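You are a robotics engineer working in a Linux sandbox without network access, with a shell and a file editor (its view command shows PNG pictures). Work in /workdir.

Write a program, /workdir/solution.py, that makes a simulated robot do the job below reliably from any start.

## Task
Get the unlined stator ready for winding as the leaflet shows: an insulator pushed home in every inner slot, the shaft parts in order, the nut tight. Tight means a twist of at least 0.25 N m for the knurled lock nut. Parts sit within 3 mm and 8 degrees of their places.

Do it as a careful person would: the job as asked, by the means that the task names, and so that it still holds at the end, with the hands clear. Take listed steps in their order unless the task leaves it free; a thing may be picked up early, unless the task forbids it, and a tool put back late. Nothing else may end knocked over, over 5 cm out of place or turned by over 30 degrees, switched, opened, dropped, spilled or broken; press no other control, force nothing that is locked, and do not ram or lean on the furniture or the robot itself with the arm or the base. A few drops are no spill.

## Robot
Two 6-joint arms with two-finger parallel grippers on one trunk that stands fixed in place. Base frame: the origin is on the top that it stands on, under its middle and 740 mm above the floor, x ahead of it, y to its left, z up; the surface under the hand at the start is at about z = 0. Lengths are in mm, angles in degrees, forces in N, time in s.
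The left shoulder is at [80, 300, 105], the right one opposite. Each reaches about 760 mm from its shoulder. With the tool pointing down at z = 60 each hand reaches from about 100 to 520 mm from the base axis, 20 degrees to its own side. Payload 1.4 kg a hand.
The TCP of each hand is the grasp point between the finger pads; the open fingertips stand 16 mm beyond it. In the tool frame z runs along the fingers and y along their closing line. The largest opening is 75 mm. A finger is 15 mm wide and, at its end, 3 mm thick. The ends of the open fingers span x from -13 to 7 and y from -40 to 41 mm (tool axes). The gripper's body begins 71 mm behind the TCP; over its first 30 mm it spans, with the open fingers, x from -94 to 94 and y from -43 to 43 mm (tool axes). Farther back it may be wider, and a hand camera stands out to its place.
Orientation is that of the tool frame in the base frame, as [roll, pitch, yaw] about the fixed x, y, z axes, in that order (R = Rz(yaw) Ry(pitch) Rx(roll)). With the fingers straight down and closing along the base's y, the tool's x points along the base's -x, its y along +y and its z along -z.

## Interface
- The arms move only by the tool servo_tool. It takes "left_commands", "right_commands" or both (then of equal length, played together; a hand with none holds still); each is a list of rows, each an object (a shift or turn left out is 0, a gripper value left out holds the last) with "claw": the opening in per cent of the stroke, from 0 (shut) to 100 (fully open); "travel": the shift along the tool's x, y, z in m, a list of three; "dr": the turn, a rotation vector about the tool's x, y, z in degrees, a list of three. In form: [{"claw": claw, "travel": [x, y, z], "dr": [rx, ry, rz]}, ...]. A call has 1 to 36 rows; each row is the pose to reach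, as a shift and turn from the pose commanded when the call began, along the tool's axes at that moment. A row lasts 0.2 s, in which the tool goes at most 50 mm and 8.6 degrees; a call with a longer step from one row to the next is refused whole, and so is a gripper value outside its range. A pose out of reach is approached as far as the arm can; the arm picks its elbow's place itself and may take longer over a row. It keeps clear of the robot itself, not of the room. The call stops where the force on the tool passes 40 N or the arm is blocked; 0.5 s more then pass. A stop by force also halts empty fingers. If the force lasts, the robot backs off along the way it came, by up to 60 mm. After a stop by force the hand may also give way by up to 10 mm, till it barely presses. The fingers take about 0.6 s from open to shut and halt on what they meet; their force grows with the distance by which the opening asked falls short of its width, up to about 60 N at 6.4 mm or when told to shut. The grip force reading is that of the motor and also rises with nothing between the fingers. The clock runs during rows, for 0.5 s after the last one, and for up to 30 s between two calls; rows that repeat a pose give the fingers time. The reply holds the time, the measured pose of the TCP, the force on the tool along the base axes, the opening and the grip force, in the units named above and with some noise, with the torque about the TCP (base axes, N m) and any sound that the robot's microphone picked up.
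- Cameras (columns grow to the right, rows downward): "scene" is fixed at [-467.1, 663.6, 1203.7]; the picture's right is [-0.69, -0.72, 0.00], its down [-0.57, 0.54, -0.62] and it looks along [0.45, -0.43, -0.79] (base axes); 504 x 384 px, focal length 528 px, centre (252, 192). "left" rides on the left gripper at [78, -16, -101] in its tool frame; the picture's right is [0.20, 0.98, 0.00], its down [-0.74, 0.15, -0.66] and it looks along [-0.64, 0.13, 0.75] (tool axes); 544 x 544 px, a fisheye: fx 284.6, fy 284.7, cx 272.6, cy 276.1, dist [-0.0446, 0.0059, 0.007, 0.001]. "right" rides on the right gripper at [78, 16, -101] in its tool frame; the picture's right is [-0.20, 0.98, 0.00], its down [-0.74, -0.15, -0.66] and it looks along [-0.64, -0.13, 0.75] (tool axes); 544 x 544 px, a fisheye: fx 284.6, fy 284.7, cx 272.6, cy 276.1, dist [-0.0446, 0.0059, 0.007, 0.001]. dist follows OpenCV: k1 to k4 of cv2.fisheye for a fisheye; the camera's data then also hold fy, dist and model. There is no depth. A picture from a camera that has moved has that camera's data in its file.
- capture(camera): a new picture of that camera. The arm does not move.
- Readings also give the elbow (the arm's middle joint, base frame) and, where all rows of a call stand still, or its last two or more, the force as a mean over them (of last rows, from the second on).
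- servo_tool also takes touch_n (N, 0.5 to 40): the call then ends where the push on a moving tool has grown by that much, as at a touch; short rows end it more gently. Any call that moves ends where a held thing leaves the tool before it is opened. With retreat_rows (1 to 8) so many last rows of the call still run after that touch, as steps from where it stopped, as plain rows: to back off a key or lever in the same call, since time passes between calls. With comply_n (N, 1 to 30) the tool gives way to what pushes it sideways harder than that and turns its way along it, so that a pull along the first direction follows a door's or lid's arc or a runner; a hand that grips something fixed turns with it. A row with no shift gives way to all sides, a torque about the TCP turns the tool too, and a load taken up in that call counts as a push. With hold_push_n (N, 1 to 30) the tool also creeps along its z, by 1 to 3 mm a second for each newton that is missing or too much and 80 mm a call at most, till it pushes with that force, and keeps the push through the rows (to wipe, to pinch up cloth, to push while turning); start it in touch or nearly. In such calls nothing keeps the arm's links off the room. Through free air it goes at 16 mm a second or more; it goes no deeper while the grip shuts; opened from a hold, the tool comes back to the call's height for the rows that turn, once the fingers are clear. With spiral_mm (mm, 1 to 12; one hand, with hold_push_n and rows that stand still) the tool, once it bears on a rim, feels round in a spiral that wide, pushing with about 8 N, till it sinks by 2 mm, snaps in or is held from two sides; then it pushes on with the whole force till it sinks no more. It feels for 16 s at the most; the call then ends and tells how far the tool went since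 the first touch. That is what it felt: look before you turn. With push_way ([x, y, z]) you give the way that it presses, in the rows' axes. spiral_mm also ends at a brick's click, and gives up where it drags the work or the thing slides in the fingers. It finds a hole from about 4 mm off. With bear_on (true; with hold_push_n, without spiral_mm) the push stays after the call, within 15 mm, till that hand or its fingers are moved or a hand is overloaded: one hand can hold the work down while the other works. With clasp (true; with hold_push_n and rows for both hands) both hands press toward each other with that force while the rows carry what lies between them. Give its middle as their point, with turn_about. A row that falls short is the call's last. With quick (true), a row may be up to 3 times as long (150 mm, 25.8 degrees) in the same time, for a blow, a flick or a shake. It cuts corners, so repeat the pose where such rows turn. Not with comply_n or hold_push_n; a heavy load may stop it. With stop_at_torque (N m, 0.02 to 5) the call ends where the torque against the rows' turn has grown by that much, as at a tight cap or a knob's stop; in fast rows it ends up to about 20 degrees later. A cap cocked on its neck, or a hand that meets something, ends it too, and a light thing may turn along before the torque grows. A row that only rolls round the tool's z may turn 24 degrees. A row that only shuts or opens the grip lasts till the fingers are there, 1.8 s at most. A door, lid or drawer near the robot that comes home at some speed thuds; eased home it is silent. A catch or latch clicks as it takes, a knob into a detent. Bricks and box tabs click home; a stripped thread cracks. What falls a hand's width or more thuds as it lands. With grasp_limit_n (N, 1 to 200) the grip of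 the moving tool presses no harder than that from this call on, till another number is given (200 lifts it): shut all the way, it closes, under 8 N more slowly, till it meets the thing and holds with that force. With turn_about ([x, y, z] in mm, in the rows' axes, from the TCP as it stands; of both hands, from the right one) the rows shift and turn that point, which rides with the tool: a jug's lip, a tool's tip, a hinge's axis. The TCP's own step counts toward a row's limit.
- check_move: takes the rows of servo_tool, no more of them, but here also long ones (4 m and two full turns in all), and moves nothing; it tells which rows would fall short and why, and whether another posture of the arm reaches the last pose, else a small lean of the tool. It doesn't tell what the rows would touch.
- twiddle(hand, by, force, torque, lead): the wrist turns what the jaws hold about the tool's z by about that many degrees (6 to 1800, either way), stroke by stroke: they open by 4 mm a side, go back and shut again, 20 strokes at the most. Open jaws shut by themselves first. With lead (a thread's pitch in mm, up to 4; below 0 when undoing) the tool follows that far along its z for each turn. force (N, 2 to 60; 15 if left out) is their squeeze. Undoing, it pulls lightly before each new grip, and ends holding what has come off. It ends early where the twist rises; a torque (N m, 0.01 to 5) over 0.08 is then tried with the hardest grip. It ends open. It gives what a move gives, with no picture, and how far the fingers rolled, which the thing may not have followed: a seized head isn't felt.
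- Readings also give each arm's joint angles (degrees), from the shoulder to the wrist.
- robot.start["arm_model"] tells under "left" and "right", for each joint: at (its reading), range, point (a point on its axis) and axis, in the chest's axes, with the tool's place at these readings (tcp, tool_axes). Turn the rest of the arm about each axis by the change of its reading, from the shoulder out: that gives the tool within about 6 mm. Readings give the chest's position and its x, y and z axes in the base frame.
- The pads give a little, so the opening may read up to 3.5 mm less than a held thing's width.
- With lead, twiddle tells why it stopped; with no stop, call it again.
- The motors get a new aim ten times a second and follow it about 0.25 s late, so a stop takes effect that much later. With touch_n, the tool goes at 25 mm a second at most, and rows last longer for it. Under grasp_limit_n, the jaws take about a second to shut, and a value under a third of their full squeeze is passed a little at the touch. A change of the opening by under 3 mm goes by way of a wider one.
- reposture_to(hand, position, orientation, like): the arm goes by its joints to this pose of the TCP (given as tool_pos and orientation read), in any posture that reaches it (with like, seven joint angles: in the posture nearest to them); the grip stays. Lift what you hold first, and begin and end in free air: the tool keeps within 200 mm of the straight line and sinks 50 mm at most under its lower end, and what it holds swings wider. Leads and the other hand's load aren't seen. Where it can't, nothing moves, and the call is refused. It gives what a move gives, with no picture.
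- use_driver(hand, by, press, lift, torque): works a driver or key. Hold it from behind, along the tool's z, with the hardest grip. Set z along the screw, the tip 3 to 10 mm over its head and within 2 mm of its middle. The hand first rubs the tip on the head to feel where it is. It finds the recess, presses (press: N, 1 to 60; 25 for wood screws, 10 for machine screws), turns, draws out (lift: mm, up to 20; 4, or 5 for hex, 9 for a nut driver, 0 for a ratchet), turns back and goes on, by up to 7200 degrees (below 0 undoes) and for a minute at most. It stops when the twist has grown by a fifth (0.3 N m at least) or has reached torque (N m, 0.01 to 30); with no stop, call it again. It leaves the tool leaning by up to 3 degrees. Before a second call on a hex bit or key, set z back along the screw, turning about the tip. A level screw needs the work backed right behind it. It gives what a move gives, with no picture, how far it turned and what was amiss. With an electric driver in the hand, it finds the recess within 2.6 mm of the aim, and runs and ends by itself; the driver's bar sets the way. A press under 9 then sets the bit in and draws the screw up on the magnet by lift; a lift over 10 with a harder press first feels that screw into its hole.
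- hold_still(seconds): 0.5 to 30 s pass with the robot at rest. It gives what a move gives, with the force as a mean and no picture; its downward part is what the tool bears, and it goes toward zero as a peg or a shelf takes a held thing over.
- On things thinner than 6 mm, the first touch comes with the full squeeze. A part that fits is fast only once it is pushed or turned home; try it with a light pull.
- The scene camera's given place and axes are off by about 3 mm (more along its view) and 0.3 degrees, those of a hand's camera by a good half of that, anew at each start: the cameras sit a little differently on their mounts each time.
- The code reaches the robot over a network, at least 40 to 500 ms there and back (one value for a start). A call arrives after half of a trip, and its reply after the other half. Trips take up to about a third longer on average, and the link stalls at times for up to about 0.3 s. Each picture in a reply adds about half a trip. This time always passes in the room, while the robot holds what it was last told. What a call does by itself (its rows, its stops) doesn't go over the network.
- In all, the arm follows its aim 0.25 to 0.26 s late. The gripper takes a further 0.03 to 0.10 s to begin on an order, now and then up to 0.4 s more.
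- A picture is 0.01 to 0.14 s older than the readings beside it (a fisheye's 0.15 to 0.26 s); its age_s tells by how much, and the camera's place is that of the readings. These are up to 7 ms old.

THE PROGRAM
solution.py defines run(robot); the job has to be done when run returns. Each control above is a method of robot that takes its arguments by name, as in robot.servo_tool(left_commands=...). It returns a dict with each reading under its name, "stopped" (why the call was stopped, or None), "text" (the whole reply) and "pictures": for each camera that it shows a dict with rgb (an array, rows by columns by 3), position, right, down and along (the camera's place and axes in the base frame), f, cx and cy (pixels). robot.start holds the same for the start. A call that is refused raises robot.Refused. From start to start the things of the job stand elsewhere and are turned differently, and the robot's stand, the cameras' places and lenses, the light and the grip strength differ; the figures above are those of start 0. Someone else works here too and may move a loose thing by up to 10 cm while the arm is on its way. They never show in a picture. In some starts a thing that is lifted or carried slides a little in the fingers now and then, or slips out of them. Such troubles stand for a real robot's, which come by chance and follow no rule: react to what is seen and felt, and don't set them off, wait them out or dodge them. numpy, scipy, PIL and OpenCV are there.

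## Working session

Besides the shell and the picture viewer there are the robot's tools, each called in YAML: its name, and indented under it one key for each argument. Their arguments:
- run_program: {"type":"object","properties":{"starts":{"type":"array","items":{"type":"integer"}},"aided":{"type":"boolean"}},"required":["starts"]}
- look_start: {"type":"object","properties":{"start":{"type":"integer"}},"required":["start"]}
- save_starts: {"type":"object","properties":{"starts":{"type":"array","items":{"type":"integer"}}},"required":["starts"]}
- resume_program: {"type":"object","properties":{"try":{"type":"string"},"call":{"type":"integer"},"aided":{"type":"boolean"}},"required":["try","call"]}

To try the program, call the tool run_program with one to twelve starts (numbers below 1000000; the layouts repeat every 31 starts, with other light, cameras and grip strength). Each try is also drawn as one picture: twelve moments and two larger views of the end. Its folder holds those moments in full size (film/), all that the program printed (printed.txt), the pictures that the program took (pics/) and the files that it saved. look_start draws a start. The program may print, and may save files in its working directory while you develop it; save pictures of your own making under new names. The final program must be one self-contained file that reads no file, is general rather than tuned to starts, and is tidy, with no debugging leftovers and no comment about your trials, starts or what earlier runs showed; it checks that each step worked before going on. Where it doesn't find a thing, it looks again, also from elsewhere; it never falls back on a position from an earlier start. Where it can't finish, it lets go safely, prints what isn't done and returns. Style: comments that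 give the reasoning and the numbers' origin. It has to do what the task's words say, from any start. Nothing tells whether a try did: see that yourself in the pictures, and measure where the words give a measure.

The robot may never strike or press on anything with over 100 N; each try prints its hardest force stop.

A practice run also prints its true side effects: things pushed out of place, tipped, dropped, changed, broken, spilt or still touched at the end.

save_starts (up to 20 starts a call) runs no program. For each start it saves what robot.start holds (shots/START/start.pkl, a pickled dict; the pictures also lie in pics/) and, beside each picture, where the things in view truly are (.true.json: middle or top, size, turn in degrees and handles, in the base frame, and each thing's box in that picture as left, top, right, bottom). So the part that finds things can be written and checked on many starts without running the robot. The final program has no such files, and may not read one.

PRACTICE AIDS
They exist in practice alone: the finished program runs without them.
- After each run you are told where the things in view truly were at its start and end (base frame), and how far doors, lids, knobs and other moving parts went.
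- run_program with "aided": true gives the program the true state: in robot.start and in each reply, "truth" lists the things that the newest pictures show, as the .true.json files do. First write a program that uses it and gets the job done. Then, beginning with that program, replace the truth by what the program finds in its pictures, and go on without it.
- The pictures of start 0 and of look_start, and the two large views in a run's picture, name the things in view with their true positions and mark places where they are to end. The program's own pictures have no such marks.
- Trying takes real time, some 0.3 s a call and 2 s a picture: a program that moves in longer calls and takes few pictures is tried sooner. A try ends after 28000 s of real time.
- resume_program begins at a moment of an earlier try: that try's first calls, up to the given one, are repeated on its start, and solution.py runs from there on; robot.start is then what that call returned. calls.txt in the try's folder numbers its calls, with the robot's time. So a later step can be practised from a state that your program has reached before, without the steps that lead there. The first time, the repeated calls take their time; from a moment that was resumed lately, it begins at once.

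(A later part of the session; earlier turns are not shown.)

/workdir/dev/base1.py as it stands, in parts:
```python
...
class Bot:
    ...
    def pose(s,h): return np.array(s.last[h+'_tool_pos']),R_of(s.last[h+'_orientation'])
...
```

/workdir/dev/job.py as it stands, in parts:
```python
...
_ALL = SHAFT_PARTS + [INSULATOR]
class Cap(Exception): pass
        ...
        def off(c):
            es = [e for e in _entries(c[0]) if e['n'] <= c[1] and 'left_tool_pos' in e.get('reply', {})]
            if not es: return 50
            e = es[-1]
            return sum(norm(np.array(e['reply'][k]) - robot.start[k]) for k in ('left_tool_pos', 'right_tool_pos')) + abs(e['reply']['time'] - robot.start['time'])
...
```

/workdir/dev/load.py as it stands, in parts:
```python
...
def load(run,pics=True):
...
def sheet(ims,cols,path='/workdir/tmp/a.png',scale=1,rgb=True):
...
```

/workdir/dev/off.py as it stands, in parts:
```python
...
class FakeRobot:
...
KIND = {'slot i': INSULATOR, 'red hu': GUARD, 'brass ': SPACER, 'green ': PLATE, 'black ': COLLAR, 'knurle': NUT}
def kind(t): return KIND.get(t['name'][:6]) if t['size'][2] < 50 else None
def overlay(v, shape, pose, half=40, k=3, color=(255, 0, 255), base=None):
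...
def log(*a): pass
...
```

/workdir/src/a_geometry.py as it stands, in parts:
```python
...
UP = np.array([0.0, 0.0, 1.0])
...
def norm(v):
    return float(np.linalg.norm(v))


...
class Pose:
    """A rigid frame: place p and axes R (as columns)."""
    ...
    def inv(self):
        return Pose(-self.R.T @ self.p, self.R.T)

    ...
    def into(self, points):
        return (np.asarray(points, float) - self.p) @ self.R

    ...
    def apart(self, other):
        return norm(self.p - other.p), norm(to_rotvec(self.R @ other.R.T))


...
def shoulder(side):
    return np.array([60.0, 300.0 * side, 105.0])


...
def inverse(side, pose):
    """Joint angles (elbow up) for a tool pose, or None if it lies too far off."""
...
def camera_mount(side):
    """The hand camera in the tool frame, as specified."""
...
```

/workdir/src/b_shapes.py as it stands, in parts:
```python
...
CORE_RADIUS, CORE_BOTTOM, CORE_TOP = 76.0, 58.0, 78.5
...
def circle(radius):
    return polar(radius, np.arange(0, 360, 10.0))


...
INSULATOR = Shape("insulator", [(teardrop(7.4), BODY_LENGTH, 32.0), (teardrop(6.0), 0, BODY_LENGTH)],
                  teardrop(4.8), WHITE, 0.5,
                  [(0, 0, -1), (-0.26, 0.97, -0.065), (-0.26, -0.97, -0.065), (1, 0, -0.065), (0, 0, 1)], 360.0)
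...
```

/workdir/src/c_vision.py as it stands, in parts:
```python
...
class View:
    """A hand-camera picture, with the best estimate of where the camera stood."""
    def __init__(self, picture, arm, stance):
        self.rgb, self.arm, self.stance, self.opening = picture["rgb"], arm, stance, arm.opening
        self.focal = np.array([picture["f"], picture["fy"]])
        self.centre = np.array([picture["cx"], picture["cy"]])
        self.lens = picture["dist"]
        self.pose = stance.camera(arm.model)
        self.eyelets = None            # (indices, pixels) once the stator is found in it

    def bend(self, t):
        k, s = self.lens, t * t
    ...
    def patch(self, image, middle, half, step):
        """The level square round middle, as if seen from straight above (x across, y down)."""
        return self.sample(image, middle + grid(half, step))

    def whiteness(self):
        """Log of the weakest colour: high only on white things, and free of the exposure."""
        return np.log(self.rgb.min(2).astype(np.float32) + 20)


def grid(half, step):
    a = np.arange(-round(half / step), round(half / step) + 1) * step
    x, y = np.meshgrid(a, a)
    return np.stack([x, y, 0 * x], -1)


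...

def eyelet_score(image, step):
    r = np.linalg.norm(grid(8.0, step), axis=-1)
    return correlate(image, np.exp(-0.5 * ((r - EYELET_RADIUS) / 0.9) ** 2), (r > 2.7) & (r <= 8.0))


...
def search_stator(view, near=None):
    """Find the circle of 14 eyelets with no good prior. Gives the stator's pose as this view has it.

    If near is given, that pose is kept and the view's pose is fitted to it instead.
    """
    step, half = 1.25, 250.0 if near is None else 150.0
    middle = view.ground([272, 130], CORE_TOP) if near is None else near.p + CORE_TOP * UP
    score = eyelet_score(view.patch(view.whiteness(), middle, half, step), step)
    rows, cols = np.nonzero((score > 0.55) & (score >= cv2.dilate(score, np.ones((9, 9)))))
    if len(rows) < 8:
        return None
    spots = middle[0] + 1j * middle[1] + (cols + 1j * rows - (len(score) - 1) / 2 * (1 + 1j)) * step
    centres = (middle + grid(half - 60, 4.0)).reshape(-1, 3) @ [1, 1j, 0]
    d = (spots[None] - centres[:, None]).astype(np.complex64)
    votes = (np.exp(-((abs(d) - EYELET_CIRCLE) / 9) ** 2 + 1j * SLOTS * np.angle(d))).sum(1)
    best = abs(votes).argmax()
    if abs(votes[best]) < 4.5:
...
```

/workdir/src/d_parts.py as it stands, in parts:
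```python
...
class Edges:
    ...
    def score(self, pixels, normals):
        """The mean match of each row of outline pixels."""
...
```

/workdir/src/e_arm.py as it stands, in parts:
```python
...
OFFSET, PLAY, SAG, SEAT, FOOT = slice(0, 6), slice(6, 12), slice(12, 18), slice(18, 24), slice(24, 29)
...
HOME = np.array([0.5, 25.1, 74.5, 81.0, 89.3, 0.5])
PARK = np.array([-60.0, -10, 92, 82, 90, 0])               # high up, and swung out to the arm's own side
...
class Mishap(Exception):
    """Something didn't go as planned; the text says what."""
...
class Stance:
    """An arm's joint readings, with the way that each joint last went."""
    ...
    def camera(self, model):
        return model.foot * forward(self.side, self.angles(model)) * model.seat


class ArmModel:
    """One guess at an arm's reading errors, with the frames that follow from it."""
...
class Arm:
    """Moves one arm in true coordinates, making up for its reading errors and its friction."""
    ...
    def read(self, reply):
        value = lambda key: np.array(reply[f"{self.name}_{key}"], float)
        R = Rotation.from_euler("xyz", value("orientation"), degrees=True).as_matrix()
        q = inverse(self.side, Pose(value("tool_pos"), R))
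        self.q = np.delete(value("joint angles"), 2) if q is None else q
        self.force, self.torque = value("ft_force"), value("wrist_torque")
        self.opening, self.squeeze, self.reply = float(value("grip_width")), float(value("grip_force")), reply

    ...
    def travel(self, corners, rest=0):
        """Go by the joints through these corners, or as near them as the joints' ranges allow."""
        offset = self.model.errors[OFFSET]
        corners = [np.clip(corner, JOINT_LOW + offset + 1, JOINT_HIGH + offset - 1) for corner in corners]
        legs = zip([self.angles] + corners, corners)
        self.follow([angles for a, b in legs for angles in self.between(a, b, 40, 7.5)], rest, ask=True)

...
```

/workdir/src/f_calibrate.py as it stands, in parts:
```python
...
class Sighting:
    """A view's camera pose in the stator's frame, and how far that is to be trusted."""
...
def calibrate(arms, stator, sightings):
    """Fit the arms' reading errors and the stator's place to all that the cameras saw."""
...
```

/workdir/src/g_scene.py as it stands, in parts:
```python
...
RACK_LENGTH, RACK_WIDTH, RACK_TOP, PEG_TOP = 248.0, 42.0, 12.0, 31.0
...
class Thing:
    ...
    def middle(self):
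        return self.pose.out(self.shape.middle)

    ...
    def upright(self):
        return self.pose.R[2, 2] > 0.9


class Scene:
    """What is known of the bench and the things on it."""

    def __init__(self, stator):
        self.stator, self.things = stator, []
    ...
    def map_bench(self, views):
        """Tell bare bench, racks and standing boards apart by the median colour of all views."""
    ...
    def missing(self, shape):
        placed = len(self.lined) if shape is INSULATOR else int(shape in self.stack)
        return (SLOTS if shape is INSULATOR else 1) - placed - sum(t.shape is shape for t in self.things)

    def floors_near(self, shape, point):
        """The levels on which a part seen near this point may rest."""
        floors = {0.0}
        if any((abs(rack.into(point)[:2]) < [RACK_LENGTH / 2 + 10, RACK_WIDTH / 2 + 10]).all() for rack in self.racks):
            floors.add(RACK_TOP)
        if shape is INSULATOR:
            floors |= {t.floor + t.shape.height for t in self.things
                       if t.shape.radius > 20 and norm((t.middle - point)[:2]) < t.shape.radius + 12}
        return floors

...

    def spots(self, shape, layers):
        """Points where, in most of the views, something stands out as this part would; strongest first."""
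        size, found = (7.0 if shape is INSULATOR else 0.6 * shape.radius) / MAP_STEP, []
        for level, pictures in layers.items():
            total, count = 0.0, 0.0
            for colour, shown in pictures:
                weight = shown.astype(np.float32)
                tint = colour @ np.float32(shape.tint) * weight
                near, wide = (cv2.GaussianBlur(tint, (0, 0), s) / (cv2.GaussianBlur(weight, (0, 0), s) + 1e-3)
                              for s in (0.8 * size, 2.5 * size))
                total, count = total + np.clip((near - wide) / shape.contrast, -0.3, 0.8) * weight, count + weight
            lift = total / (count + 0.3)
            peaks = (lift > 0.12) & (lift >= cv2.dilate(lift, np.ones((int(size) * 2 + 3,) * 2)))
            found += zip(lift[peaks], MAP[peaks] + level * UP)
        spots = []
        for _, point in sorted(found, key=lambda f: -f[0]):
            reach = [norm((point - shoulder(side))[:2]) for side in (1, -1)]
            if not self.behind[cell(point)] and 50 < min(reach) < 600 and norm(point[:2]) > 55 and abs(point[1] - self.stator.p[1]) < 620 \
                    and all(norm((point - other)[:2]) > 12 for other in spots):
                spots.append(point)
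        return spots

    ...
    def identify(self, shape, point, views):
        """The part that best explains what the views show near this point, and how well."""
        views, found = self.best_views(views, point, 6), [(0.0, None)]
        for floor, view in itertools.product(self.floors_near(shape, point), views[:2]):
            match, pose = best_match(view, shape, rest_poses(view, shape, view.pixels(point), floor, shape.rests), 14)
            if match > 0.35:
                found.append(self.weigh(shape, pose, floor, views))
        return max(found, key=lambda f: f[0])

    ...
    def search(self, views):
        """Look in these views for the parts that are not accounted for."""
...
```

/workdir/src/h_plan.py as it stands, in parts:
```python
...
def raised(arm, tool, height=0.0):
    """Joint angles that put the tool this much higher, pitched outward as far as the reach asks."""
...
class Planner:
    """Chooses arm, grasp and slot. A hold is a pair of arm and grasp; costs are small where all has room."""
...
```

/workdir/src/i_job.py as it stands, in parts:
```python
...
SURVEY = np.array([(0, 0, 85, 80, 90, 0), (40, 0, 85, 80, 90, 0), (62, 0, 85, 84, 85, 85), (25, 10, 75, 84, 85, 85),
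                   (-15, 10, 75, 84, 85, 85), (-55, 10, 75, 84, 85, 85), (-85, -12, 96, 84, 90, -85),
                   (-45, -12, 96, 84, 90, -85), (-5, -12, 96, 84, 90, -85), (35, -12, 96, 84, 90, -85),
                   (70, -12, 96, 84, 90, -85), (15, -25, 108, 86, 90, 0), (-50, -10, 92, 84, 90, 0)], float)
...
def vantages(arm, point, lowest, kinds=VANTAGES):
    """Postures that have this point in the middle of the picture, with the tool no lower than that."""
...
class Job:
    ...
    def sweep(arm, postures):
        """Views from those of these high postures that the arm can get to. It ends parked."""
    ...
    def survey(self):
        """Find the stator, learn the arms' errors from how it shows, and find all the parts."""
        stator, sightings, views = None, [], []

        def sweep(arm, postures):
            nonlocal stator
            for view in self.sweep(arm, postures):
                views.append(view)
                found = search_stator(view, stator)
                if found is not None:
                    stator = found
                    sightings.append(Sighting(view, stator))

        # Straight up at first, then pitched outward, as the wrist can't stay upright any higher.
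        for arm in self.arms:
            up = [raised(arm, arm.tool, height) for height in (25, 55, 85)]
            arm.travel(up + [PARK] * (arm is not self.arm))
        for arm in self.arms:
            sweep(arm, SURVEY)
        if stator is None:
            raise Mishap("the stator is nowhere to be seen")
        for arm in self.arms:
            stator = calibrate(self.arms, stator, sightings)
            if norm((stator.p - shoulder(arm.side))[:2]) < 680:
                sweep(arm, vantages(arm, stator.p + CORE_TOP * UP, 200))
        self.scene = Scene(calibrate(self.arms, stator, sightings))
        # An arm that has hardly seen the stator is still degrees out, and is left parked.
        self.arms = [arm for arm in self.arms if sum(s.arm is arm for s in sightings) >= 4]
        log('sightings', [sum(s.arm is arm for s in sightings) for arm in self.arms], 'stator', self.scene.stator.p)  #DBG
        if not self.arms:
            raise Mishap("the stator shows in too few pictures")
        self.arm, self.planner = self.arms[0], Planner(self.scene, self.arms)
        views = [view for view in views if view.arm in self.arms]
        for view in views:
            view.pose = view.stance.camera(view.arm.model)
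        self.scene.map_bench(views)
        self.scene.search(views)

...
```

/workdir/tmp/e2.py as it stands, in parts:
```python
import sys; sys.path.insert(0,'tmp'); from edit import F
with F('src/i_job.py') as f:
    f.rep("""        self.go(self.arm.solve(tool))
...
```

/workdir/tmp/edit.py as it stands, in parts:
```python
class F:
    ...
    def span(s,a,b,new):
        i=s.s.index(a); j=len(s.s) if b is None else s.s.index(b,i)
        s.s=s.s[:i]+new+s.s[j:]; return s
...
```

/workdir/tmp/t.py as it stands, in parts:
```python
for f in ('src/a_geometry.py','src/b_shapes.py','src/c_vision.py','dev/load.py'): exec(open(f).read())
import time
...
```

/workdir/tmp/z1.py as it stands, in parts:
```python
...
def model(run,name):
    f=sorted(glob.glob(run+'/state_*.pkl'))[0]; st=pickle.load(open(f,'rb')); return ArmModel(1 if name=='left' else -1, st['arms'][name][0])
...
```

```bash
cd /workdir && cat dev/load.py src/f_calibrate.py; cat > tmp/s47.py <<'EOF'
exec(open('dev/off.py').read())
run='runs/027_start47'
L=load(run); rb=FakeRobot(); rb.start=L[0]['reply']; arms=[Arm(rb,'left'),Arm(rb,'right')]; by={a.name:a for a in arms}
views=[]
for e in L:
    if e['call']=='capture' and e['n']<=120:
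        n=e['args']['camera']; a=by[n]; p=e['reply']['pictures'][n]
        u,_,v=np.linalg.svd(np.array([p[k] for k in ('right','down','along')]).T)
        q=inverse(a.side,Pose(p['position'],u@v)*camera_mount(a.side).inv())
        views.append(View(p,a,Stance(a.side,q,np.zeros(6)))); views[-1].n=e['n']
st=None
for v in views:
    p0=v.pose; f=search_stator(v,st)
    if f is not None: st=f
    print(v.n,v.arm.name,v.stance.q.round(),None if f is None else (f.p.round(),np.round(v.pose.apart(p0),1),len(v.eyelets[0])))
ims=[cv2.resize(v.rgb,(272,272)) for v in views if v.arm.name=='left'][:20]
while len(ims)%5: ims.append(ims[0]*0)
cv2.imwrite('tmp/a.png',np.vstack([np.hstack(ims[i:i+5]) for i in range(0,len(ims),5)])[:,:,::-1])
EOF
python3 tmp/s47.py
```

```text
import pickle,cv2,numpy as np,glob
np.set_printoptions(suppress=True, precision=2, linewidth=170)
def load(run,pics=True):
    if not isinstance(run,str): run=glob.glob('/workdir/runs/%03d_*'%run)[0]
    out=[];f=open(run+'/log.pkl','rb')
    while True:
        try: e=pickle.load(f)
        except EOFError: break
        if pics:
          for c,p in e.get('reply',{}).get('pictures',{}).items(): p['rgb']=np.ascontiguousarray(cv2.imdecode(p['rgb'],1)[:,:,::-1])
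        out.append(e)
    return out
def sheet(ims,cols,path='/workdir/tmp/a.png',scale=1,rgb=True):
    ims=[cv2.resize(i,None,fx=scale,fy=scale,interpolation=cv2.INTER_AREA if scale<1 else cv2.INTER_CUBIC) if scale!=1 else i for i in ims]
    ims=[np.dstack([i]*3) if i.ndim==2 else i for i in ims]
    H=max(i.shape[0] for i in ims);W=max(i.shape[1] for i in ims)
    ims=[np.pad(np.clip(i,0,255).astype(np.uint8),((0,H-i.shape[0]),(0,W-i.shape[1]),(0,0))) for i in ims]
    while len(ims)%cols: ims.append(ims[0]*0)
    im=np.vstack([np.hstack(ims[i:i+cols]) for i in range(0,len(ims),cols)])
    cv2.imwrite(path,im[:,:,::-1] if rgb else im)
# ------------------------------------------------------------- calibration

def stator_frame(x):
    return Pose([x[0], x[1], 0.0], rot_z(x[2]))


def pose_miss(a, b):
    return np.r_[a.p - b.p, to_rotvec(a.R @ b.R.T)]


class Sighting:
    """A view's camera pose in the stator's frame, and how far that is to be trusted."""

    def __init__(self, view, stator):
        self.arm, self.stance, self.pose = view.arm, view.stance, stator.inv() * view.pose
        points = stator.out(EYELETS[view.eyelets[0]])
        slope = np.array([(view.pixels(points, view.pose.nudged(0.01 * e)) - view.pixels(points)).ravel()
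                          for e in np.eye(6)]).T / 0.01
        # An eyelet is found to about 0.12 px, and a joint is where its model says to 0.08 degrees.
        _, joints, axes = chain(self.stance.side, self.stance.q)
        wobble = 0.08 * np.c_[np.radians(np.cross(axes, view.pose.p - joints)), axes]
        spread = 0.12 ** 2 * np.linalg.inv(slope.T @ slope) + wobble.T @ wobble \
            + np.diag([0.2, 0.2, 0.2, 0.03, 0.03, 0.03]) ** 2
        self.weight = np.linalg.inv(np.linalg.cholesky(spread))


def calibrate(arms, stator, sightings):
    """Fit the arms' reading errors and the stator's place to all that the cameras saw."""
    def unpack(x):
        errors = USUAL_ERROR + ERROR_SPREAD * x[3:].reshape(len(arms), -1)
        return stator_frame(x), {arm: ArmModel(arm.side, e) for arm, e in zip(arms, errors)}

    def misses(x):
        frame, models = unpack(x)
        return np.concatenate([x[3:]] + [s.weight @ pose_miss(s.stance.camera(models[s.arm]), frame * s.pose)
                                         for s in sightings])

    x = np.concatenate([stator.p[:2], [heading(stator.R[:, 0])]]
                       + [(arm.model.errors - USUAL_ERROR) / ERROR_SPREAD for arm in arms])
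    fit = least_squares(misses, x, loss="soft_l1", f_scale=2.0, ftol=1e-4)
    stator, models = unpack(fit.x)
    for arm in arms:
        arm.model = models[arm]
    return stator


7 left [-0. -0. 84. 80. 90. -0.] None
10 left [40. -0. 84. 80. 90.  1.] None
13 left [62. -1. 85. 84. 85. 85.] None
16 left [24. 10. 74. 84. 85. 84.] None
19 left [-15.  10.  75.  84.  85.  85.] None
22 left [-55.  10.  73.  85.  85.  85.] None
25 left [-85. -12.  96.  84.  90. -85.] None
28 left [-44. -13.  97.  84.  90. -85.] None
31 left [ -5. -12.  96.  84.  90. -85.] None
34 left [ 35. -12.  96.  83.  90. -85.] None
37 left [ 70. -13.  96.  83.  89. -86.] None
40 left [ 15. -25. 108.  86.  90.   0.] None
43 left [-50. -10.  92.  84.  90.  -1.] None
48 right [ 0. -1. 86. 80. 90. -0.] None
51 right [40. -1. 85. 80. 89.  1.] (array([234., -55.,   0.]), array([3.2, 0.7]), 13)
54 right [62. -0. 85. 84. 85. 85.] (array([234., -55.,   0.]), array([10.4,  0.7]), 10)
57 right [25. 10. 75. 84. 85. 85.] (array([234., -55.,   0.]), array([8.9, 0.5]), 14)
60 right [-15.  10.  74.  85.  85.  85.] None
63 right [-55.  10.  75.  84.  86.  85.] None
66 right [-85. -13.  96.  83.  90. -85.] None
69 right [-44. -12.  97.  84.  90. -85.] None
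72 right [ -5. -12.  96.  84.  90. -85.] None
75 right [ 35. -12.  96.  84.  90. -85.] (array([234., -55.,   0.]), array([11.7,  0.6]), 11)
78 right [ 70. -13.  96.  84.  90. -85.] (array([234., -55.,   0.]), array([14.8,  0.7]), 14)
81 right [ 15. -25. 108.  86.  90.   0.] (array([234., -55.,   0.]), array([16.8,  0.5]), 13)
84 right [-50. -10.  91.  84.  90.   1.] None
89 left [ 67.  -5.  93.  66.  80. -78.] (array([234., -55.,   0.]), array([23.2,  5.9]), 13)
92 left [ 84.  15.  71.  78. 108. -40.] (array([234., -55.,   0.]), array([25.9,  6.4]), 11)
95 left [64. 23. 57. 82. 89. -0.] (array([234., -55.,   0.]), array([24.6,  6.5]), 13)
98 left [43. 16. 70. 78. 71. 39.] (array([234., -55.,   0.]), array([19.5,  6.5]), 13)
101 left [61. -5. 93. 66. 98. 77.] None
106 right [ 50. -27. 107.  72.  98.  81.] (array([234., -55.,   0.]), array([9.8, 2.4]), 13)
109 right [25. -6. 94. 79. 69. 36.] (array([234., -55.,   0.]), array([7.4, 1.7]), 13)
112 right [54. -2. 87. 76. 90.  5.] (array([234., -55.,   0.]), array([8. , 0.8]), 13)
115 right [ 83.  -6.  93.  79. 111. -26.] (array([234., -55.,   0.]), array([19.2,  1.9]), 13)
118 right [ 59. -28. 108.  72.  82. -71.] (array([234., -55.,   0.]), array([16.6,  1.2]), 14)
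```

View /workdir/tmp/a.png

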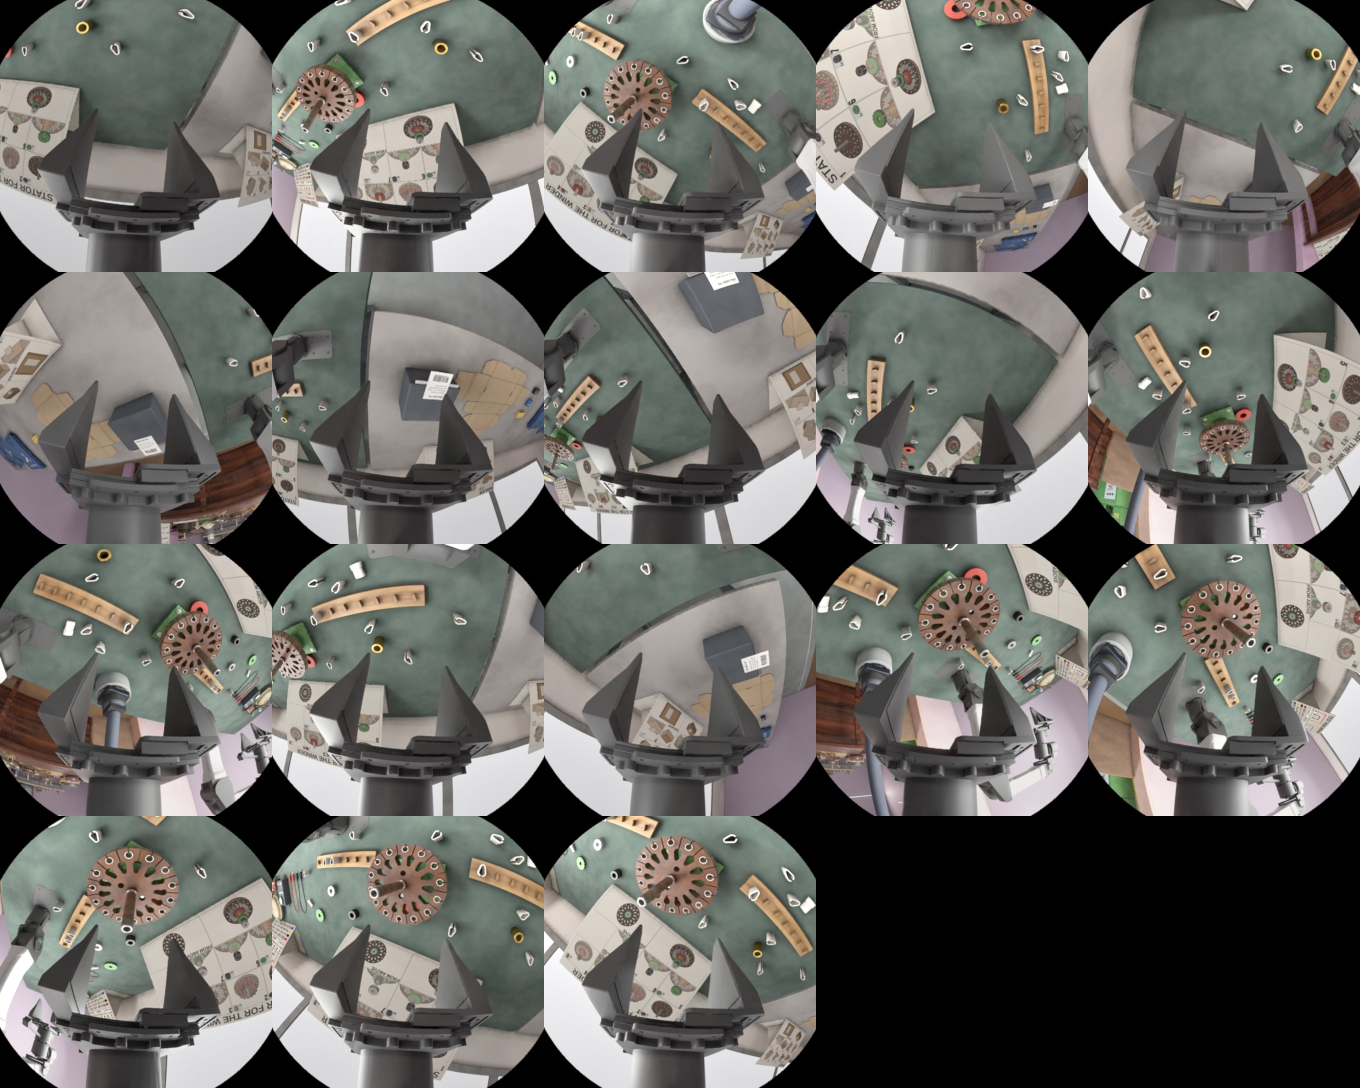

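```bash
cd /workdir && cat > tmp/e3.py <<'EOF'
import sys; sys.path.insert(0,'tmp'); from edit import F
with F('src/f_calibrate.py') as f:
    f.s=f.s.rstrip('\n')+'''


def learn(arms, stator, views):
    """Look for the stator in the views that haven't shown it yet, and calibrate. Gives its place, if known.

    Each fit makes it easier to find in the other views, so this goes on as long as it is found in more.
    """
    for _ in range(4):
        before = sum(view.sighting is not None for view in views)
        for view in views:
            if view.sighting is None and (found := search_stator(view, stator)) is not None:
                stator, view.sighting = found, Sighting(view, found)
        sightings = [view.sighting for view in views if view.sighting is not None]
        if len(sightings) == before:
            break
        stator = calibrate(arms, stator, sightings)
        for view in views:
            view.pose = view.stance.camera(view.arm.model)
    return stator


'''
with F('src/c_vision.py') as f:
    f.rep("""        self.eyelets = None            # (indices, pixels) once the stator is found in it
""","""        self.eyelets = None            # (indices, pixels) once the stator is found in it
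        self.sighting = None           # what it then tells about the arm's errors
""")
with F('src/i_job.py') as f:
    f.span('''        stator, sightings, views = None, [], []''','''        self.scene.map_bench(views)''','''        # Straight up at first, then pitched outward, as the wrist can't stay upright any higher.
        for arm in self.arms:
            up = [raised(arm, arm.tool, height) for height in (25, 55, 85)]
            arm.travel(up + [PARK] * (arm is not self.arm))
        views = [view for arm in self.arms for view in self.sweep(arm, SURVEY)]
        stator = learn(self.arms, None, views)
        if stator is None:
            raise Mishap("the stator is nowhere to be seen")
        for arm in self.arms:
            if norm((stator.p - shoulder(arm.side))[:2]) < 680:
                views += self.sweep(arm, vantages(arm, stator.p + CORE_TOP * UP, 200))
                stator = learn(self.arms, stator, views)
        self.scene = Scene(stator)
        # An arm that has hardly seen the stator is still degrees out, and is left parked.
        sightings = collections.Counter(view.arm for view in views if view.sighting is not None)
        log('sightings', [sightings[arm] for arm in self.arms], 'stator', self.scene.stator.p)  #DBG
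        self.arms = [arm for arm in self.arms if sightings[arm] >= 4]
        if not self.arms:
            raise Mishap("the stator shows in too few pictures")
        self.arm, self.planner = self.arms[0], Planner(self.scene, self.arms)
        views = [view for view in views if view.arm in self.arms]
''')
EOF
python3 tmp/e3.py; cat > tmp/sv.py <<'EOF'
exec(open('dev/off.py').read())
def survey_views(run):
    L=load(run); rb=FakeRobot(); rb.start=L[0]['reply']; arms=[Arm(rb,'left'),Arm(rb,'right')]; by={a.name:a for a in arms}
    n0=min(int(f.split('_')[-1][:-4]) for f in glob.glob(run+'/state_*.pkl'))
    views=[]; truth={}; last={}
    for e in L:
        if e['n']>n0: break
        for t in e.get('reply',{}).get('truth',[]): truth[(t['name'],tuple(t['centre']))]=t
        if e['call']=='capture':
            n=e['args']['camera']; a=by[n]; p=e['reply']['pictures'][n]
            u,_,v=np.linalg.svd(np.array([p[k] for k in ('right','down','along')]).T)
            q=inverse(a.side,Pose(p['position'],u@v)*camera_mount(a.side).inv())
            d=q-last.get(n,HOME); last[n]=q
            views.append(View(p,a,Stance(a.side,q,np.sign(d)*(abs(d)>1.5)))); views[-1].n=e['n']
    return arms,views,list(truth.values())
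if __name__=='__main__':
  for run in sorted(glob.glob('runs/'+sys.argv[1]))[int(sys.argv[2])::2]:
    arms,views,truth=survey_views(run); t0=time.time()
    st=learn(arms,None,views[:26]); c1=[sum(v.sighting is not None and v.arm is a for v in views) for a in arms]
    for v in views[26:]: v.pose=v.stance.camera(v.arm.model)
    st=learn(arms,st,views); c2=[sum(v.sighting is not None and v.arm is a for v in views) for a in arms]
    print(run[-7:],c1,c2,st.p,'%.0fs'%(time.time()-t0),[a.model.errors[OFFSET].round(1).tolist() for a in arms],flush=True)
EOF
export OMP_NUM_THREADS=1; (python3 tmp/sv.py '027*' 0 & python3 tmp/sv.py '027*' 1; wait)
```

```text
start38 [4, 3] [9, 8] [285.02  39.6    0.  ] 12s [[0.4, 0.6, 0.2, 2.1, 1.9, -0.3], [0.3, -0.1, 0.1, -6.1, -0.5, 2.7]]
start32 [6, 3] [11, 9] [286.09  39.73   0.  ] 13s [[-0.6, 0.3, 0.1, -0.1, -2.1, 1.0], [-0.2, 0.4, 0.0, 2.1, -0.8, -0.5]]
start41 [5, 6] [10, 11] [286.04 -10.89   0.  ] 11s [[0.3, 0.4, 0.1, -3.5, 1.5, -4.5], [-0.7, 0.2, 0.1, -4.0, -2.4, -3.6]]
start40 [5, 0] [10, 6] [284.02 189.36   0.  ] 11s [[0.3, 0.0, 0.1, -2.8, 1.1, 1.9], [0.4, 0.2, -0.2, 3.4, 1.5, -1.5]]
start45 [6, 3] [11, 8] [285.68  89.85   0.  ] 12s [[0.4, 0.5, -0.0, 2.3, 1.4, -1.7], [-0.5, -0.1, 0.1, -4.2, -2.5, -2.9]]
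start47 [0, 6] [8, 11] [235.61 -59.33   0.  ] 16s [[0.1, 0.3, 0.2, 3.1, 0.1, -1.0], [-0.5, 0.0, 0.1, 0.7, -0.6, -5.1]]
start50 [4, 2] [9, 7] [285.25  90.3    0.  ] 11s [[-0.9, 0.3, 0.1, 0.5, -2.5, -1.2], [-0.4, 0.7, 0.2, -1.0, -1.5, -1.2]]
start48 [6, 0] [11, 5] [285.4 289.5   0. ] 16s [[0.1, 0.7, 0.1, 2.2, 0.4, 2.3], [-0.3, 0.3, 0.1, -2.1, -1.5, 1.0]]
start53 [6, 3] [11, 8] [285.49  89.33   0.  ] 11s [[0.1, 0.1, 0.1, -1.1, 0.6, 1.5], [0.8, 0.4, -0.0, -1.4, 2.2, -1.6]]
start52 [4, 4] [9, 11] [286.01  -9.87   0.  ] 18s [[0.1, 0.4, 0.2, 2.0, 0.4, -2.4], [-0.6, 0.5, 0.2, -0.4, -1.6, 1.2]]
start60 [5, 2] [10, 7] [284.57  90.98   0.  ] 11s [[-0.6, 0.4, 0.2, 1.1, -0.7, 4.2], [0.0, 0.2, 0.2, 1.0, 0.2, 0.8]]
start56 [6, 0] [11, 0] [285.63 389.15   0.  ] 9s [[0.0, 0.8, 0.2, -0.7, 0.8, 1.1], [0.0, 0.2, 0.2, 0.0, 0.0, 0.0]]
```

```bash
cd /workdir && cat > tmp/s47.py <<'EOF'
exec(open('tmp/sv.py').read().split("if __name__")[0])
arms,views,truth=survey_views('runs/027_start47')
st=learn(arms,None,views[:26]); print(st.p)
ims=[]
for v in views:
    if v.arm.name=='left' and v.n in (10,13,37,89,92,95,98,101):
        v.pose=v.stance.camera(v.arm.model)
        step,half=1.25,150.; middle=st.p+CORE_TOP*UP
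        P=v.patch(v.whiteness(),middle,half,step); score=eyelet_score(P,step)
        rows,cols=np.nonzero((score>0.45)&(score>=cv2.dilate(score,np.ones((9,9)))))
        print(v.n,np.sort(score[rows,cols])[::-1][:18], search_stator(v,st) is not None)
        im=cv2.resize(v.patch(v.rgb,middle,half,step),None,fx=1.4,fy=1.4)
        o=(len(P)-len(score))/2
        for r,c in zip(rows,cols): cv2.circle(im,(int((c+o)*1.4),int((r+o)*1.4)),3,(255,0,255) if score[r,c]>0.55 else (255,255,0),-1)
        ims.append(im)
sheet(ims,4)
EOF
python3 tmp/s47.py
```

```text
[232.7  -60.18   0.  ]
10 [0.71 0.62 0.6  0.57 0.54 0.51 0.5 ] False
13 [0.8  0.79 0.77 0.74 0.64 0.6  0.57 0.47 0.46] False
37 [0.71 0.65 0.63 0.62 0.61 0.54 0.51 0.48 0.47 0.47] False
89 [0.75 0.73 0.67 0.65 0.62 0.6  0.58 0.54 0.54 0.52 0.5  0.48 0.46] False
92 [0.74 0.74 0.73 0.73 0.62 0.59 0.59 0.57 0.55 0.51 0.49] True
95 [0.81 0.77 0.73 0.72 0.69 0.69 0.65 0.63 0.58 0.48 0.47] True
98 [0.8  0.79 0.78 0.77 0.64 0.62 0.62 0.6  0.58 0.55 0.53 0.49] True
101 [0.8  0.77 0.72 0.68 0.66 0.59 0.56 0.5  0.49 0.46] False
```

View /workdir/tmp/a.png

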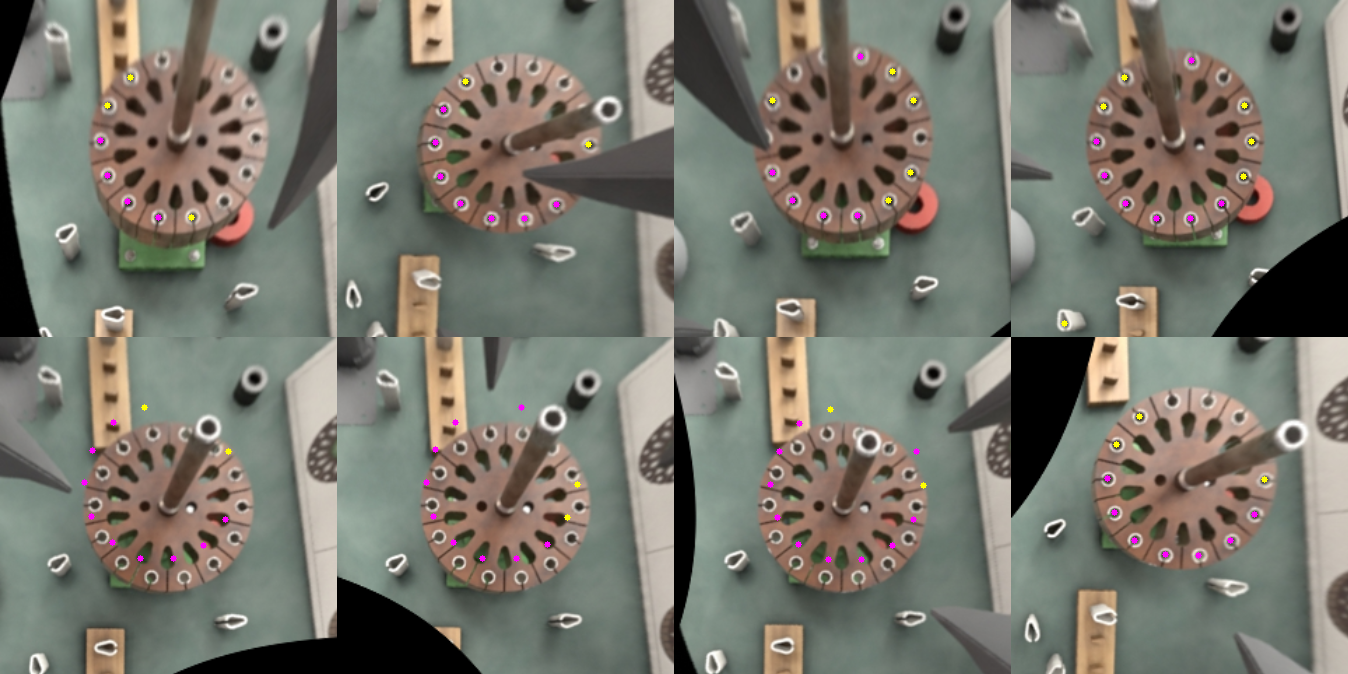

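```bash
cd /workdir && cat > tmp/e4.py <<'EOF'
import sys; sys.path.insert(0,'tmp'); from edit import F
with F('src/c_vision.py') as f:
    f.rep("""def eyelet_score(image, step):
    r = np.linalg.norm(grid(8.0, step), axis=-1)
""","""def eyelet_score(image, step, scale=1.0):
    r = np.linalg.norm(grid(8.0, step), axis=-1) / scale
""")
    f.rep("""    score = eyelet_score(view.patch(view.whiteness(), middle, half, step), step)
    rows, cols = np.nonzero((score > 0.55) &""","""    # An arm that is degrees out sees things up to a sixth too small or too large.
    white = view.patch(view.whiteness(), middle, half, step)
    score = np.max([eyelet_score(white, step, scale) for scale in (0.84, 1.0, 1.16)], 0)
    rows, cols = np.nonzero((score > 0.5) &""")
EOF
python3 tmp/e4.py; python3 tmp/s47.py; export OMP_NUM_THREADS=1; (python3 tmp/sv.py '027*' 0 & python3 tmp/sv.py '027*' 1; wait) | cut -c1-60
```

```text
[235.71 -59.25   0.  ]
10 [0.7  0.68 0.68 0.67 0.64 0.63 0.62 0.59 0.49 0.47] True
13 [0.86 0.81 0.78 0.75 0.75 0.72 0.64 0.62 0.62 0.58 0.51 0.5 ] True
37 [0.77 0.74 0.73 0.7  0.69 0.68 0.66 0.65 0.63 0.63 0.58 0.56] True
89 [0.79 0.76 0.74 0.73 0.7  0.69 0.68 0.68 0.67 0.67 0.67 0.64 0.64] True
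92 [0.83 0.82 0.81 0.79 0.73 0.7  0.69 0.65 0.6  0.56 0.54 0.51] True
95 [0.8  0.79 0.78 0.77 0.7  0.66 0.66 0.66 0.58 0.54 0.52 0.51 0.49] True
98 [0.82 0.77 0.75 0.74 0.74 0.74 0.67 0.67 0.64 0.61 0.59 0.58 0.56] True
101 [0.79 0.77 0.76 0.74 0.7  0.7  0.67 0.67 0.66 0.57 0.56 0.54 0.48 0.45] True
start32 [6, 5] [11, 10] [286.14  39.88   0.  ] 11s [[-0.6, 0
start38 [5, 3] [10, 8] [285.09  39.59   0.  ] 14s [[0.4, 0.5
start40 [5, 1] [10, 6] [284.03 189.36   0.  ] 8s [[0.3, 0.0,
start41 [5, 6] [10, 11] [286.03 -10.9    0.  ] 8s [[0.3, 0.4
start45 [6, 3] [11, 8] [285.7   89.83   0.  ] 14s [[0.4, 0.5
start47 [3, 6] [8, 11] [235.59 -59.33   0.  ] 11s [[0.1, 0.3
start48 [6, 1] [11, 5] [285.4  289.51   0.  ] 8s [[0.1, 0.7,
start50 [5, 3] [10, 8] [285.17  90.36   0.  ] 10s [[-0.8, 0.
start52 [4, 6] [9, 11] [286.02  -9.89   0.  ] 8s [[0.1, 0.4,
start53 [6, 3] [11, 8] [285.49  89.33   0.  ] 8s [[0.1, 0.1,
start56 [6, 0] [11, 0] [285.63 389.15   0.  ] 7s [[0.0, 0.8,
start60 [5, 2] [10, 7] [284.57  90.98   0.  ] 9s [[-0.6, 0.4
```

```bash
cd /workdir && ls shots/0 shots/0/pics; python3 - <<'EOF'
import json,glob,numpy as np
for s in sorted(glob.glob('shots/*'),key=lambda s:int(s.split('/')[1])):
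    T={}
    for f in glob.glob(s+'/pics/*.true.json'):
        j=json.load(open(f)); j=j if isinstance(j,list) else j.get('things',j)
        for t in j: T[(t['name'],tuple(t.get('centre',t.get('middle',[0,0,0]))))]=t
    st=[np.array(k[1]) for k in T if 'stator' in k[0]]
    P=[(k[0][:5],np.array(k[1])) for k in T if k[0][:6] in ('slot i','red hu','brass ','green ','black ','knurle') and T[k]['size'][2]<50]
    d=lambda p,sd: np.hypot(p[0]-60,p[1]-300*sd)
    print(s[6:],st[0] if st else None,[round(d(st[0],sd)) for sd in (1,-1)] if st else '',len(P),'far',round(max(min(d(p,1),d(p,-1)) for n,p in P)),'z',sorted({int(p[2]) for n,p in P if n=='slot '}),'rings',[(n[:3],int(p[2])) for n,p in P if n!='slot '])
EOF
```

```text
shots/0:
pics
start.pkl

shots/0/pics:
000_left.json
000_left.png
000_left.true.json
000_right.json
000_right.png
000_right.true.json
000_scene.json
000_scene.png
000_scene.true.json
0 None  16 far 432 z [16, 28] rings [('red', 6), ('bra', 17)]
1 None  16 far 344 z [16, 28] rings [('red', 6), ('bra', 17)]
2 None  16 far 420 z [16, 28] rings [('red', 6), ('bra', 17), ('gre', 5)]
3 None  16 far 454 z [16, 28] rings [('red', 6), ('bra', 17), ('gre', 5)]
4 None  16 far 385 z [6, 16, 26, 28] rings [('red', 6), ('bra', 17)]
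5 None  16 far 360 z [6, 11, 16, 28] rings [('red', 6), ('bra', 17)]
6 None  16 far 399 z [16, 28] rings [('red', 6), ('bra', 17), ('gre', 5), ('bla', 10), ('knu', 7)]
7 None  16 far 424 z [16, 28] rings [('red', 6), ('bra', 17), ('gre', 5)]
8 None  16 far 337 z [6, 16, 28] rings [('red', 6), ('bra', 17)]
9 None  16 far 366 z [6, 11, 16, 28] rings [('red', 6), ('bra', 17), ('gre', 5)]
10 None  16 far 419 z [6, 16, 26, 28] rings [('red', 6), ('bra', 17)]
11 None  16 far 347 z [16, 28] rings [('red', 6), ('bra', 17), ('gre', 5)]
12 None  16 far 412 z [6, 16, 28] rings [('red', 6), ('bra', 17)]
13 None  16 far 355 z [16, 28] rings [('red', 6), ('bra', 17)]
14 None  16 far 434 z [6, 16, 28] rings [('red', 6), ('gre', 5)]
15 None  16 far 419 z [16, 28] rings [('red', 6), ('bra', 17)]
16 None  16 far 368 z [6, 16, 28] rings [('red', 6), ('bra', 17), ('gre', 5)]
17 None  16 far 396 z [16, 26, 28] rings [('red', 6), ('bra', 17), ('gre', 5)]
18 None  16 far 409 z [11, 16, 28] rings [('red', 6), ('bra', 17)]
19 None  16 far 432 z [16, 28] rings [('red', 6), ('bra', 17), ('gre', 5)]
20 None  16 far 451 z [16, 28] rings [('bra', 17), ('gre', 5), ('bla', 10), ('knu', 7)]
21 None  16 far 365 z [11, 16, 28] rings [('red', 6), ('bra', 17)]
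22 None  16 far 440 z [16, 26, 28] rings [('red', 6), ('bra', 17)]
23 None  16 far 421 z [16, 28] rings [('red', 6), ('bra', 17), ('gre', 5)]
24 None  16 far 406 z [6, 16, 28] rings [('red', 6), ('bra', 17)]
25 None  16 far 525 z [16, 26, 28] rings [('red', 6), ('bra', 17)]
26 None  16 far 425 z [16, 28] rings [('red', 6), ('bra', 17)]
27 None  16 far 405 z [6, 16, 28] rings [('red', 6), ('bra', 17), ('gre', 5)]
28 None  16 far 364 z [16, 28] rings [('red', 6), ('bra', 17), ('gre', 5)]
29 None  16 far 390 z [16, 28] rings [('red', 6), ('bra', 17)]
30 None  16 far 391 z [16, 28] rings [('red', 6), ('bra', 17), ('gre', 5), ('bla', 10)]
```

```bash
cd /workdir && cat > tmp/e5.py <<'EOF'
import sys; sys.path.insert(0,'tmp'); from edit import F
with F('src/g_scene.py') as f:
    f.span('''    def floors_near(self, shape, point):''','''    def spots(self''','''    def floors_near(self, shape, point, slack):
        """The levels on which a part may rest whose middle is within slack of this point."""
        # For each rack and broad ring: how far outside its edge the point is, how far that may be off, and its top.
        tops = [(max(abs(rack.into(point)[:2]) - [RACK_LENGTH / 2, RACK_WIDTH / 2]), slack + 6, RACK_TOP) for rack in self.racks] \\
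            + [(norm((t.middle - point)[:2]) - t.shape.radius, slack, t.floor + t.shape.height)
               for t in self.things if t.carries(shape)]
        on_bench = all(outside > -doubt for outside, doubt, _ in tops)
        return {top for outside, doubt, top in tops + [(-1, 0, 0.0)] * on_bench if outside < doubt}

    def taken(self, shape, point):
        """Whether a part can't be here, as something known is."""
        for thing in self.things:
            reach = 14.0 if thing.shape is INSULATOR else thing.shape.radius + 4
            if norm((thing.middle - point)[:2]) < reach and not thing.carries(shape):
                return True
        return norm((point - self.stator.p)[:2]) < 72 or any(kind is shape and norm((place - point)[:2]) < 12 for kind, place in self.mirages)

''')
    f.rep("itertools.product(self.floors_near(shape, point), views[:2])","itertools.product(self.floors_near(shape, point, 12), views[:2])")
    f.rep("""            if match > 0.35:
                found.append(self.weigh""","""            if match > 0.35 and floor in self.floors_near(shape, pose.out(shape.middle), 3):
                found.append(self.weigh""")
    f.rep("""        return self.pose.R[2, 2] > 0.9

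""","""        return self.pose.R[2, 2] > 0.9

    def carries(self, shape):
        \"\"\"Whether a part of this kind may stand on it.\"\"\"
        return shape is INSULATOR and self.shape.radius > 20 and self.upright

""")
EOF
python3 tmp/e5.py; cat > tmp/sv2.py <<'EOF'
exec(open('tmp/sv.py').read().split("if __name__")[0])
def build(run):
    arms,views,truth=survey_views(run)
    f=run+'/cal3.pkl'
    if not os.path.exists(f):
        st=learn(arms,None,views[:26]); st=learn(arms,st,views)
        pickle.dump(([a.model.errors for a in arms],st.p,st.R,[sum(v.sighting is not None and v.arm is a for v in views) for a in arms]),open(f,'wb'))
    E,p,R,c=pickle.load(open(f,'rb'))
    for a,e in zip(arms,E): a.model=ArmModel(a.side,e)
    for v in views: v.pose=v.stance.camera(v.arm.model)
    arms=[a for a,n in zip(arms,c) if n>=4]; views=[v for v in views if v.arm in arms]
    sc=Scene(Pose(p,R)); sc.map_bench(views); sc.search(views)
    return arms,sc,views,truth
def save_state(path,arms,sc):
    P=lambda p:(p.p,p.R)
    pickle.dump(dict(arms={a.name:(a.model.errors,) for a in arms},stator=P(sc.stator),things=[(_ALL.index(t.shape),P(t.pose),t.floor,0) for t in sc.things],lined=set(),stack=[],clear=np.packbits(sc.clear),behind=np.packbits(sc.behind),racks=[P(r) for r in sc.racks],boards=sc.boards),open(path,'wb'))
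if __name__=='__main__':
  for run in sorted(glob.glob('runs/'+sys.argv[1]))[int(sys.argv[2])::2]:
    t0=time.time(); arms,sc,views,truth=build(run); truth=[t for t in truth if kind(t)]
    save_state('tmp/st_%s.pkl'%run.split('start')[1],arms,sc)
    out=[]
    for th in sc.things:
        c=[t for t in truth if kind(t) is th.shape]; t=min(c,key=lambda t:norm(t['centre']-th.middle),default=None)
        d=None if t is None else (th.middle-t['centre'])
        if d is None or norm(d[:2])>3.5 or abs(d[2])>1.6: out.append((th.shape.name[:5],th.middle.round().tolist(),round(th.match,2),None if d is None else d.round().tolist()))
    print(run[-11:],len(arms),'%.0fs'%(time.time()-t0),'missing',[(s.name,sc.missing(s)) for s in _ALL if sc.missing(s)],'minmatch %.2f'%min(t.match for t in sc.things),out,flush=True)
EOF
export OMP_NUM_THREADS=1; (python3 tmp/sv2.py '027*' 0 & python3 tmp/sv2.py '027*' 1; wait); ls -d runs/0* | sed 's/runs.//' | tr '\n' ' '
```

```text
027_start32 2 49s missing [('lock nut', 1)] minmatch 0.66 []
027_start40 2 56s missing [] minmatch 0.64 [('black', [206.0, -217.0, 10.0], np.float64(0.7), None), ('lock ', [343.0, -155.0, 7.0], np.float64(0.83), None)]
027_start45 2 35s missing [] minmatch 0.66 [('lock ', [328.0, -194.0, 7.0], np.float64(0.85), None)]
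027_start48 2 48s missing [] minmatch 0.51 []
027_start52 2 46s missing [] minmatch 0.63 [('black', [145.0, -302.0, 10.0], np.float64(0.72), None), ('lock ', [208.0, -414.0, 7.0], np.float64(0.86), None)]
027_start56 1 96s missing [] minmatch 0.56 [('green', [375.0, 197.0, 5.0], np.float64(0.56), None), ('black', [28.0, 100.0, 10.0], np.float64(0.74), None), ('lock ', [316.0, 126.0, 7.0], np.float64(0.82), None), ('insul', [234.0, 272.0, 23.0], np.float64(0.59), [-6.0, 60.0, -5.0])]
002_start1 004_start1 005_start1 006_start5 007_start1 008_start17 008_start2 008_start25 008_start9 009_start1 010_start1 011_start1 012_start1 013_start1 014_start1 015_start0 015_start1 015_start3 015_start4 015_start5 015_start6 015_start7 015_start8 016_start0 016_start5 017_start0 018_start0 019_start0 020_start0 021_start0 022_start0 023_start0 024_start0 024_start12 024_start17 024_start3 024_start4 024_start5 024_start6 024_start8 025_start0 026_start1 027_start32 027_start38 027_start40 027_start41 027_start45 027_start47 027_start48 027_start50 027_start52 027_start53 027_start56 027_start60 Traceback (most recent call last):
  File "/workdir/tmp/sv2.py", line 19, in <module>
    t0=time.time(); arms,sc,views,truth=build(run); truth=[t for t in truth if kind(t)]
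                                                                               ~~~~^^^
  File "<string>", line 28, in kind
KeyError: 'size'
```

```bash
cd /workdir && sed -i "s/if t\['size'\]\[2\] < 50 else None/if t.get('size',[99]*3)[2] < 50 else None/" dev/off.py && export OMP_NUM_THREADS=1; sed -i "s/round(th.match,2)/round(float(th.match),2)/; s/if d is None or norm(d\[:2\])>3.5/if d is not None and (norm(d[:2])>3.5/; s/abs(d\[2\])>1.6:/abs(d[2])>1.6):/" tmp/sv2.py; (for r in 38 41 47; do python3 tmp/sv2.py "027_start$r" 0; done & for r in 50 53 60; do python3 tmp/sv2.py "027_start$r" 0; done; wait)
```

```text
027_start38 2 36s missing [] minmatch 0.62 []
027_start50 2 52s missing [] minmatch 0.67 []
027_start53 2 45s missing [('green index plate', 1)] minmatch 0.70 [('insul', [294.0, -345.0, 16.0], 0.85, [3.0, 1.0, -10.0])]
027_start41 2 65s missing [] minmatch 0.52 []
027_start60 2 47s missing [] minmatch 0.69 []
027_start47 2 57s missing [] minmatch 0.63 []
```

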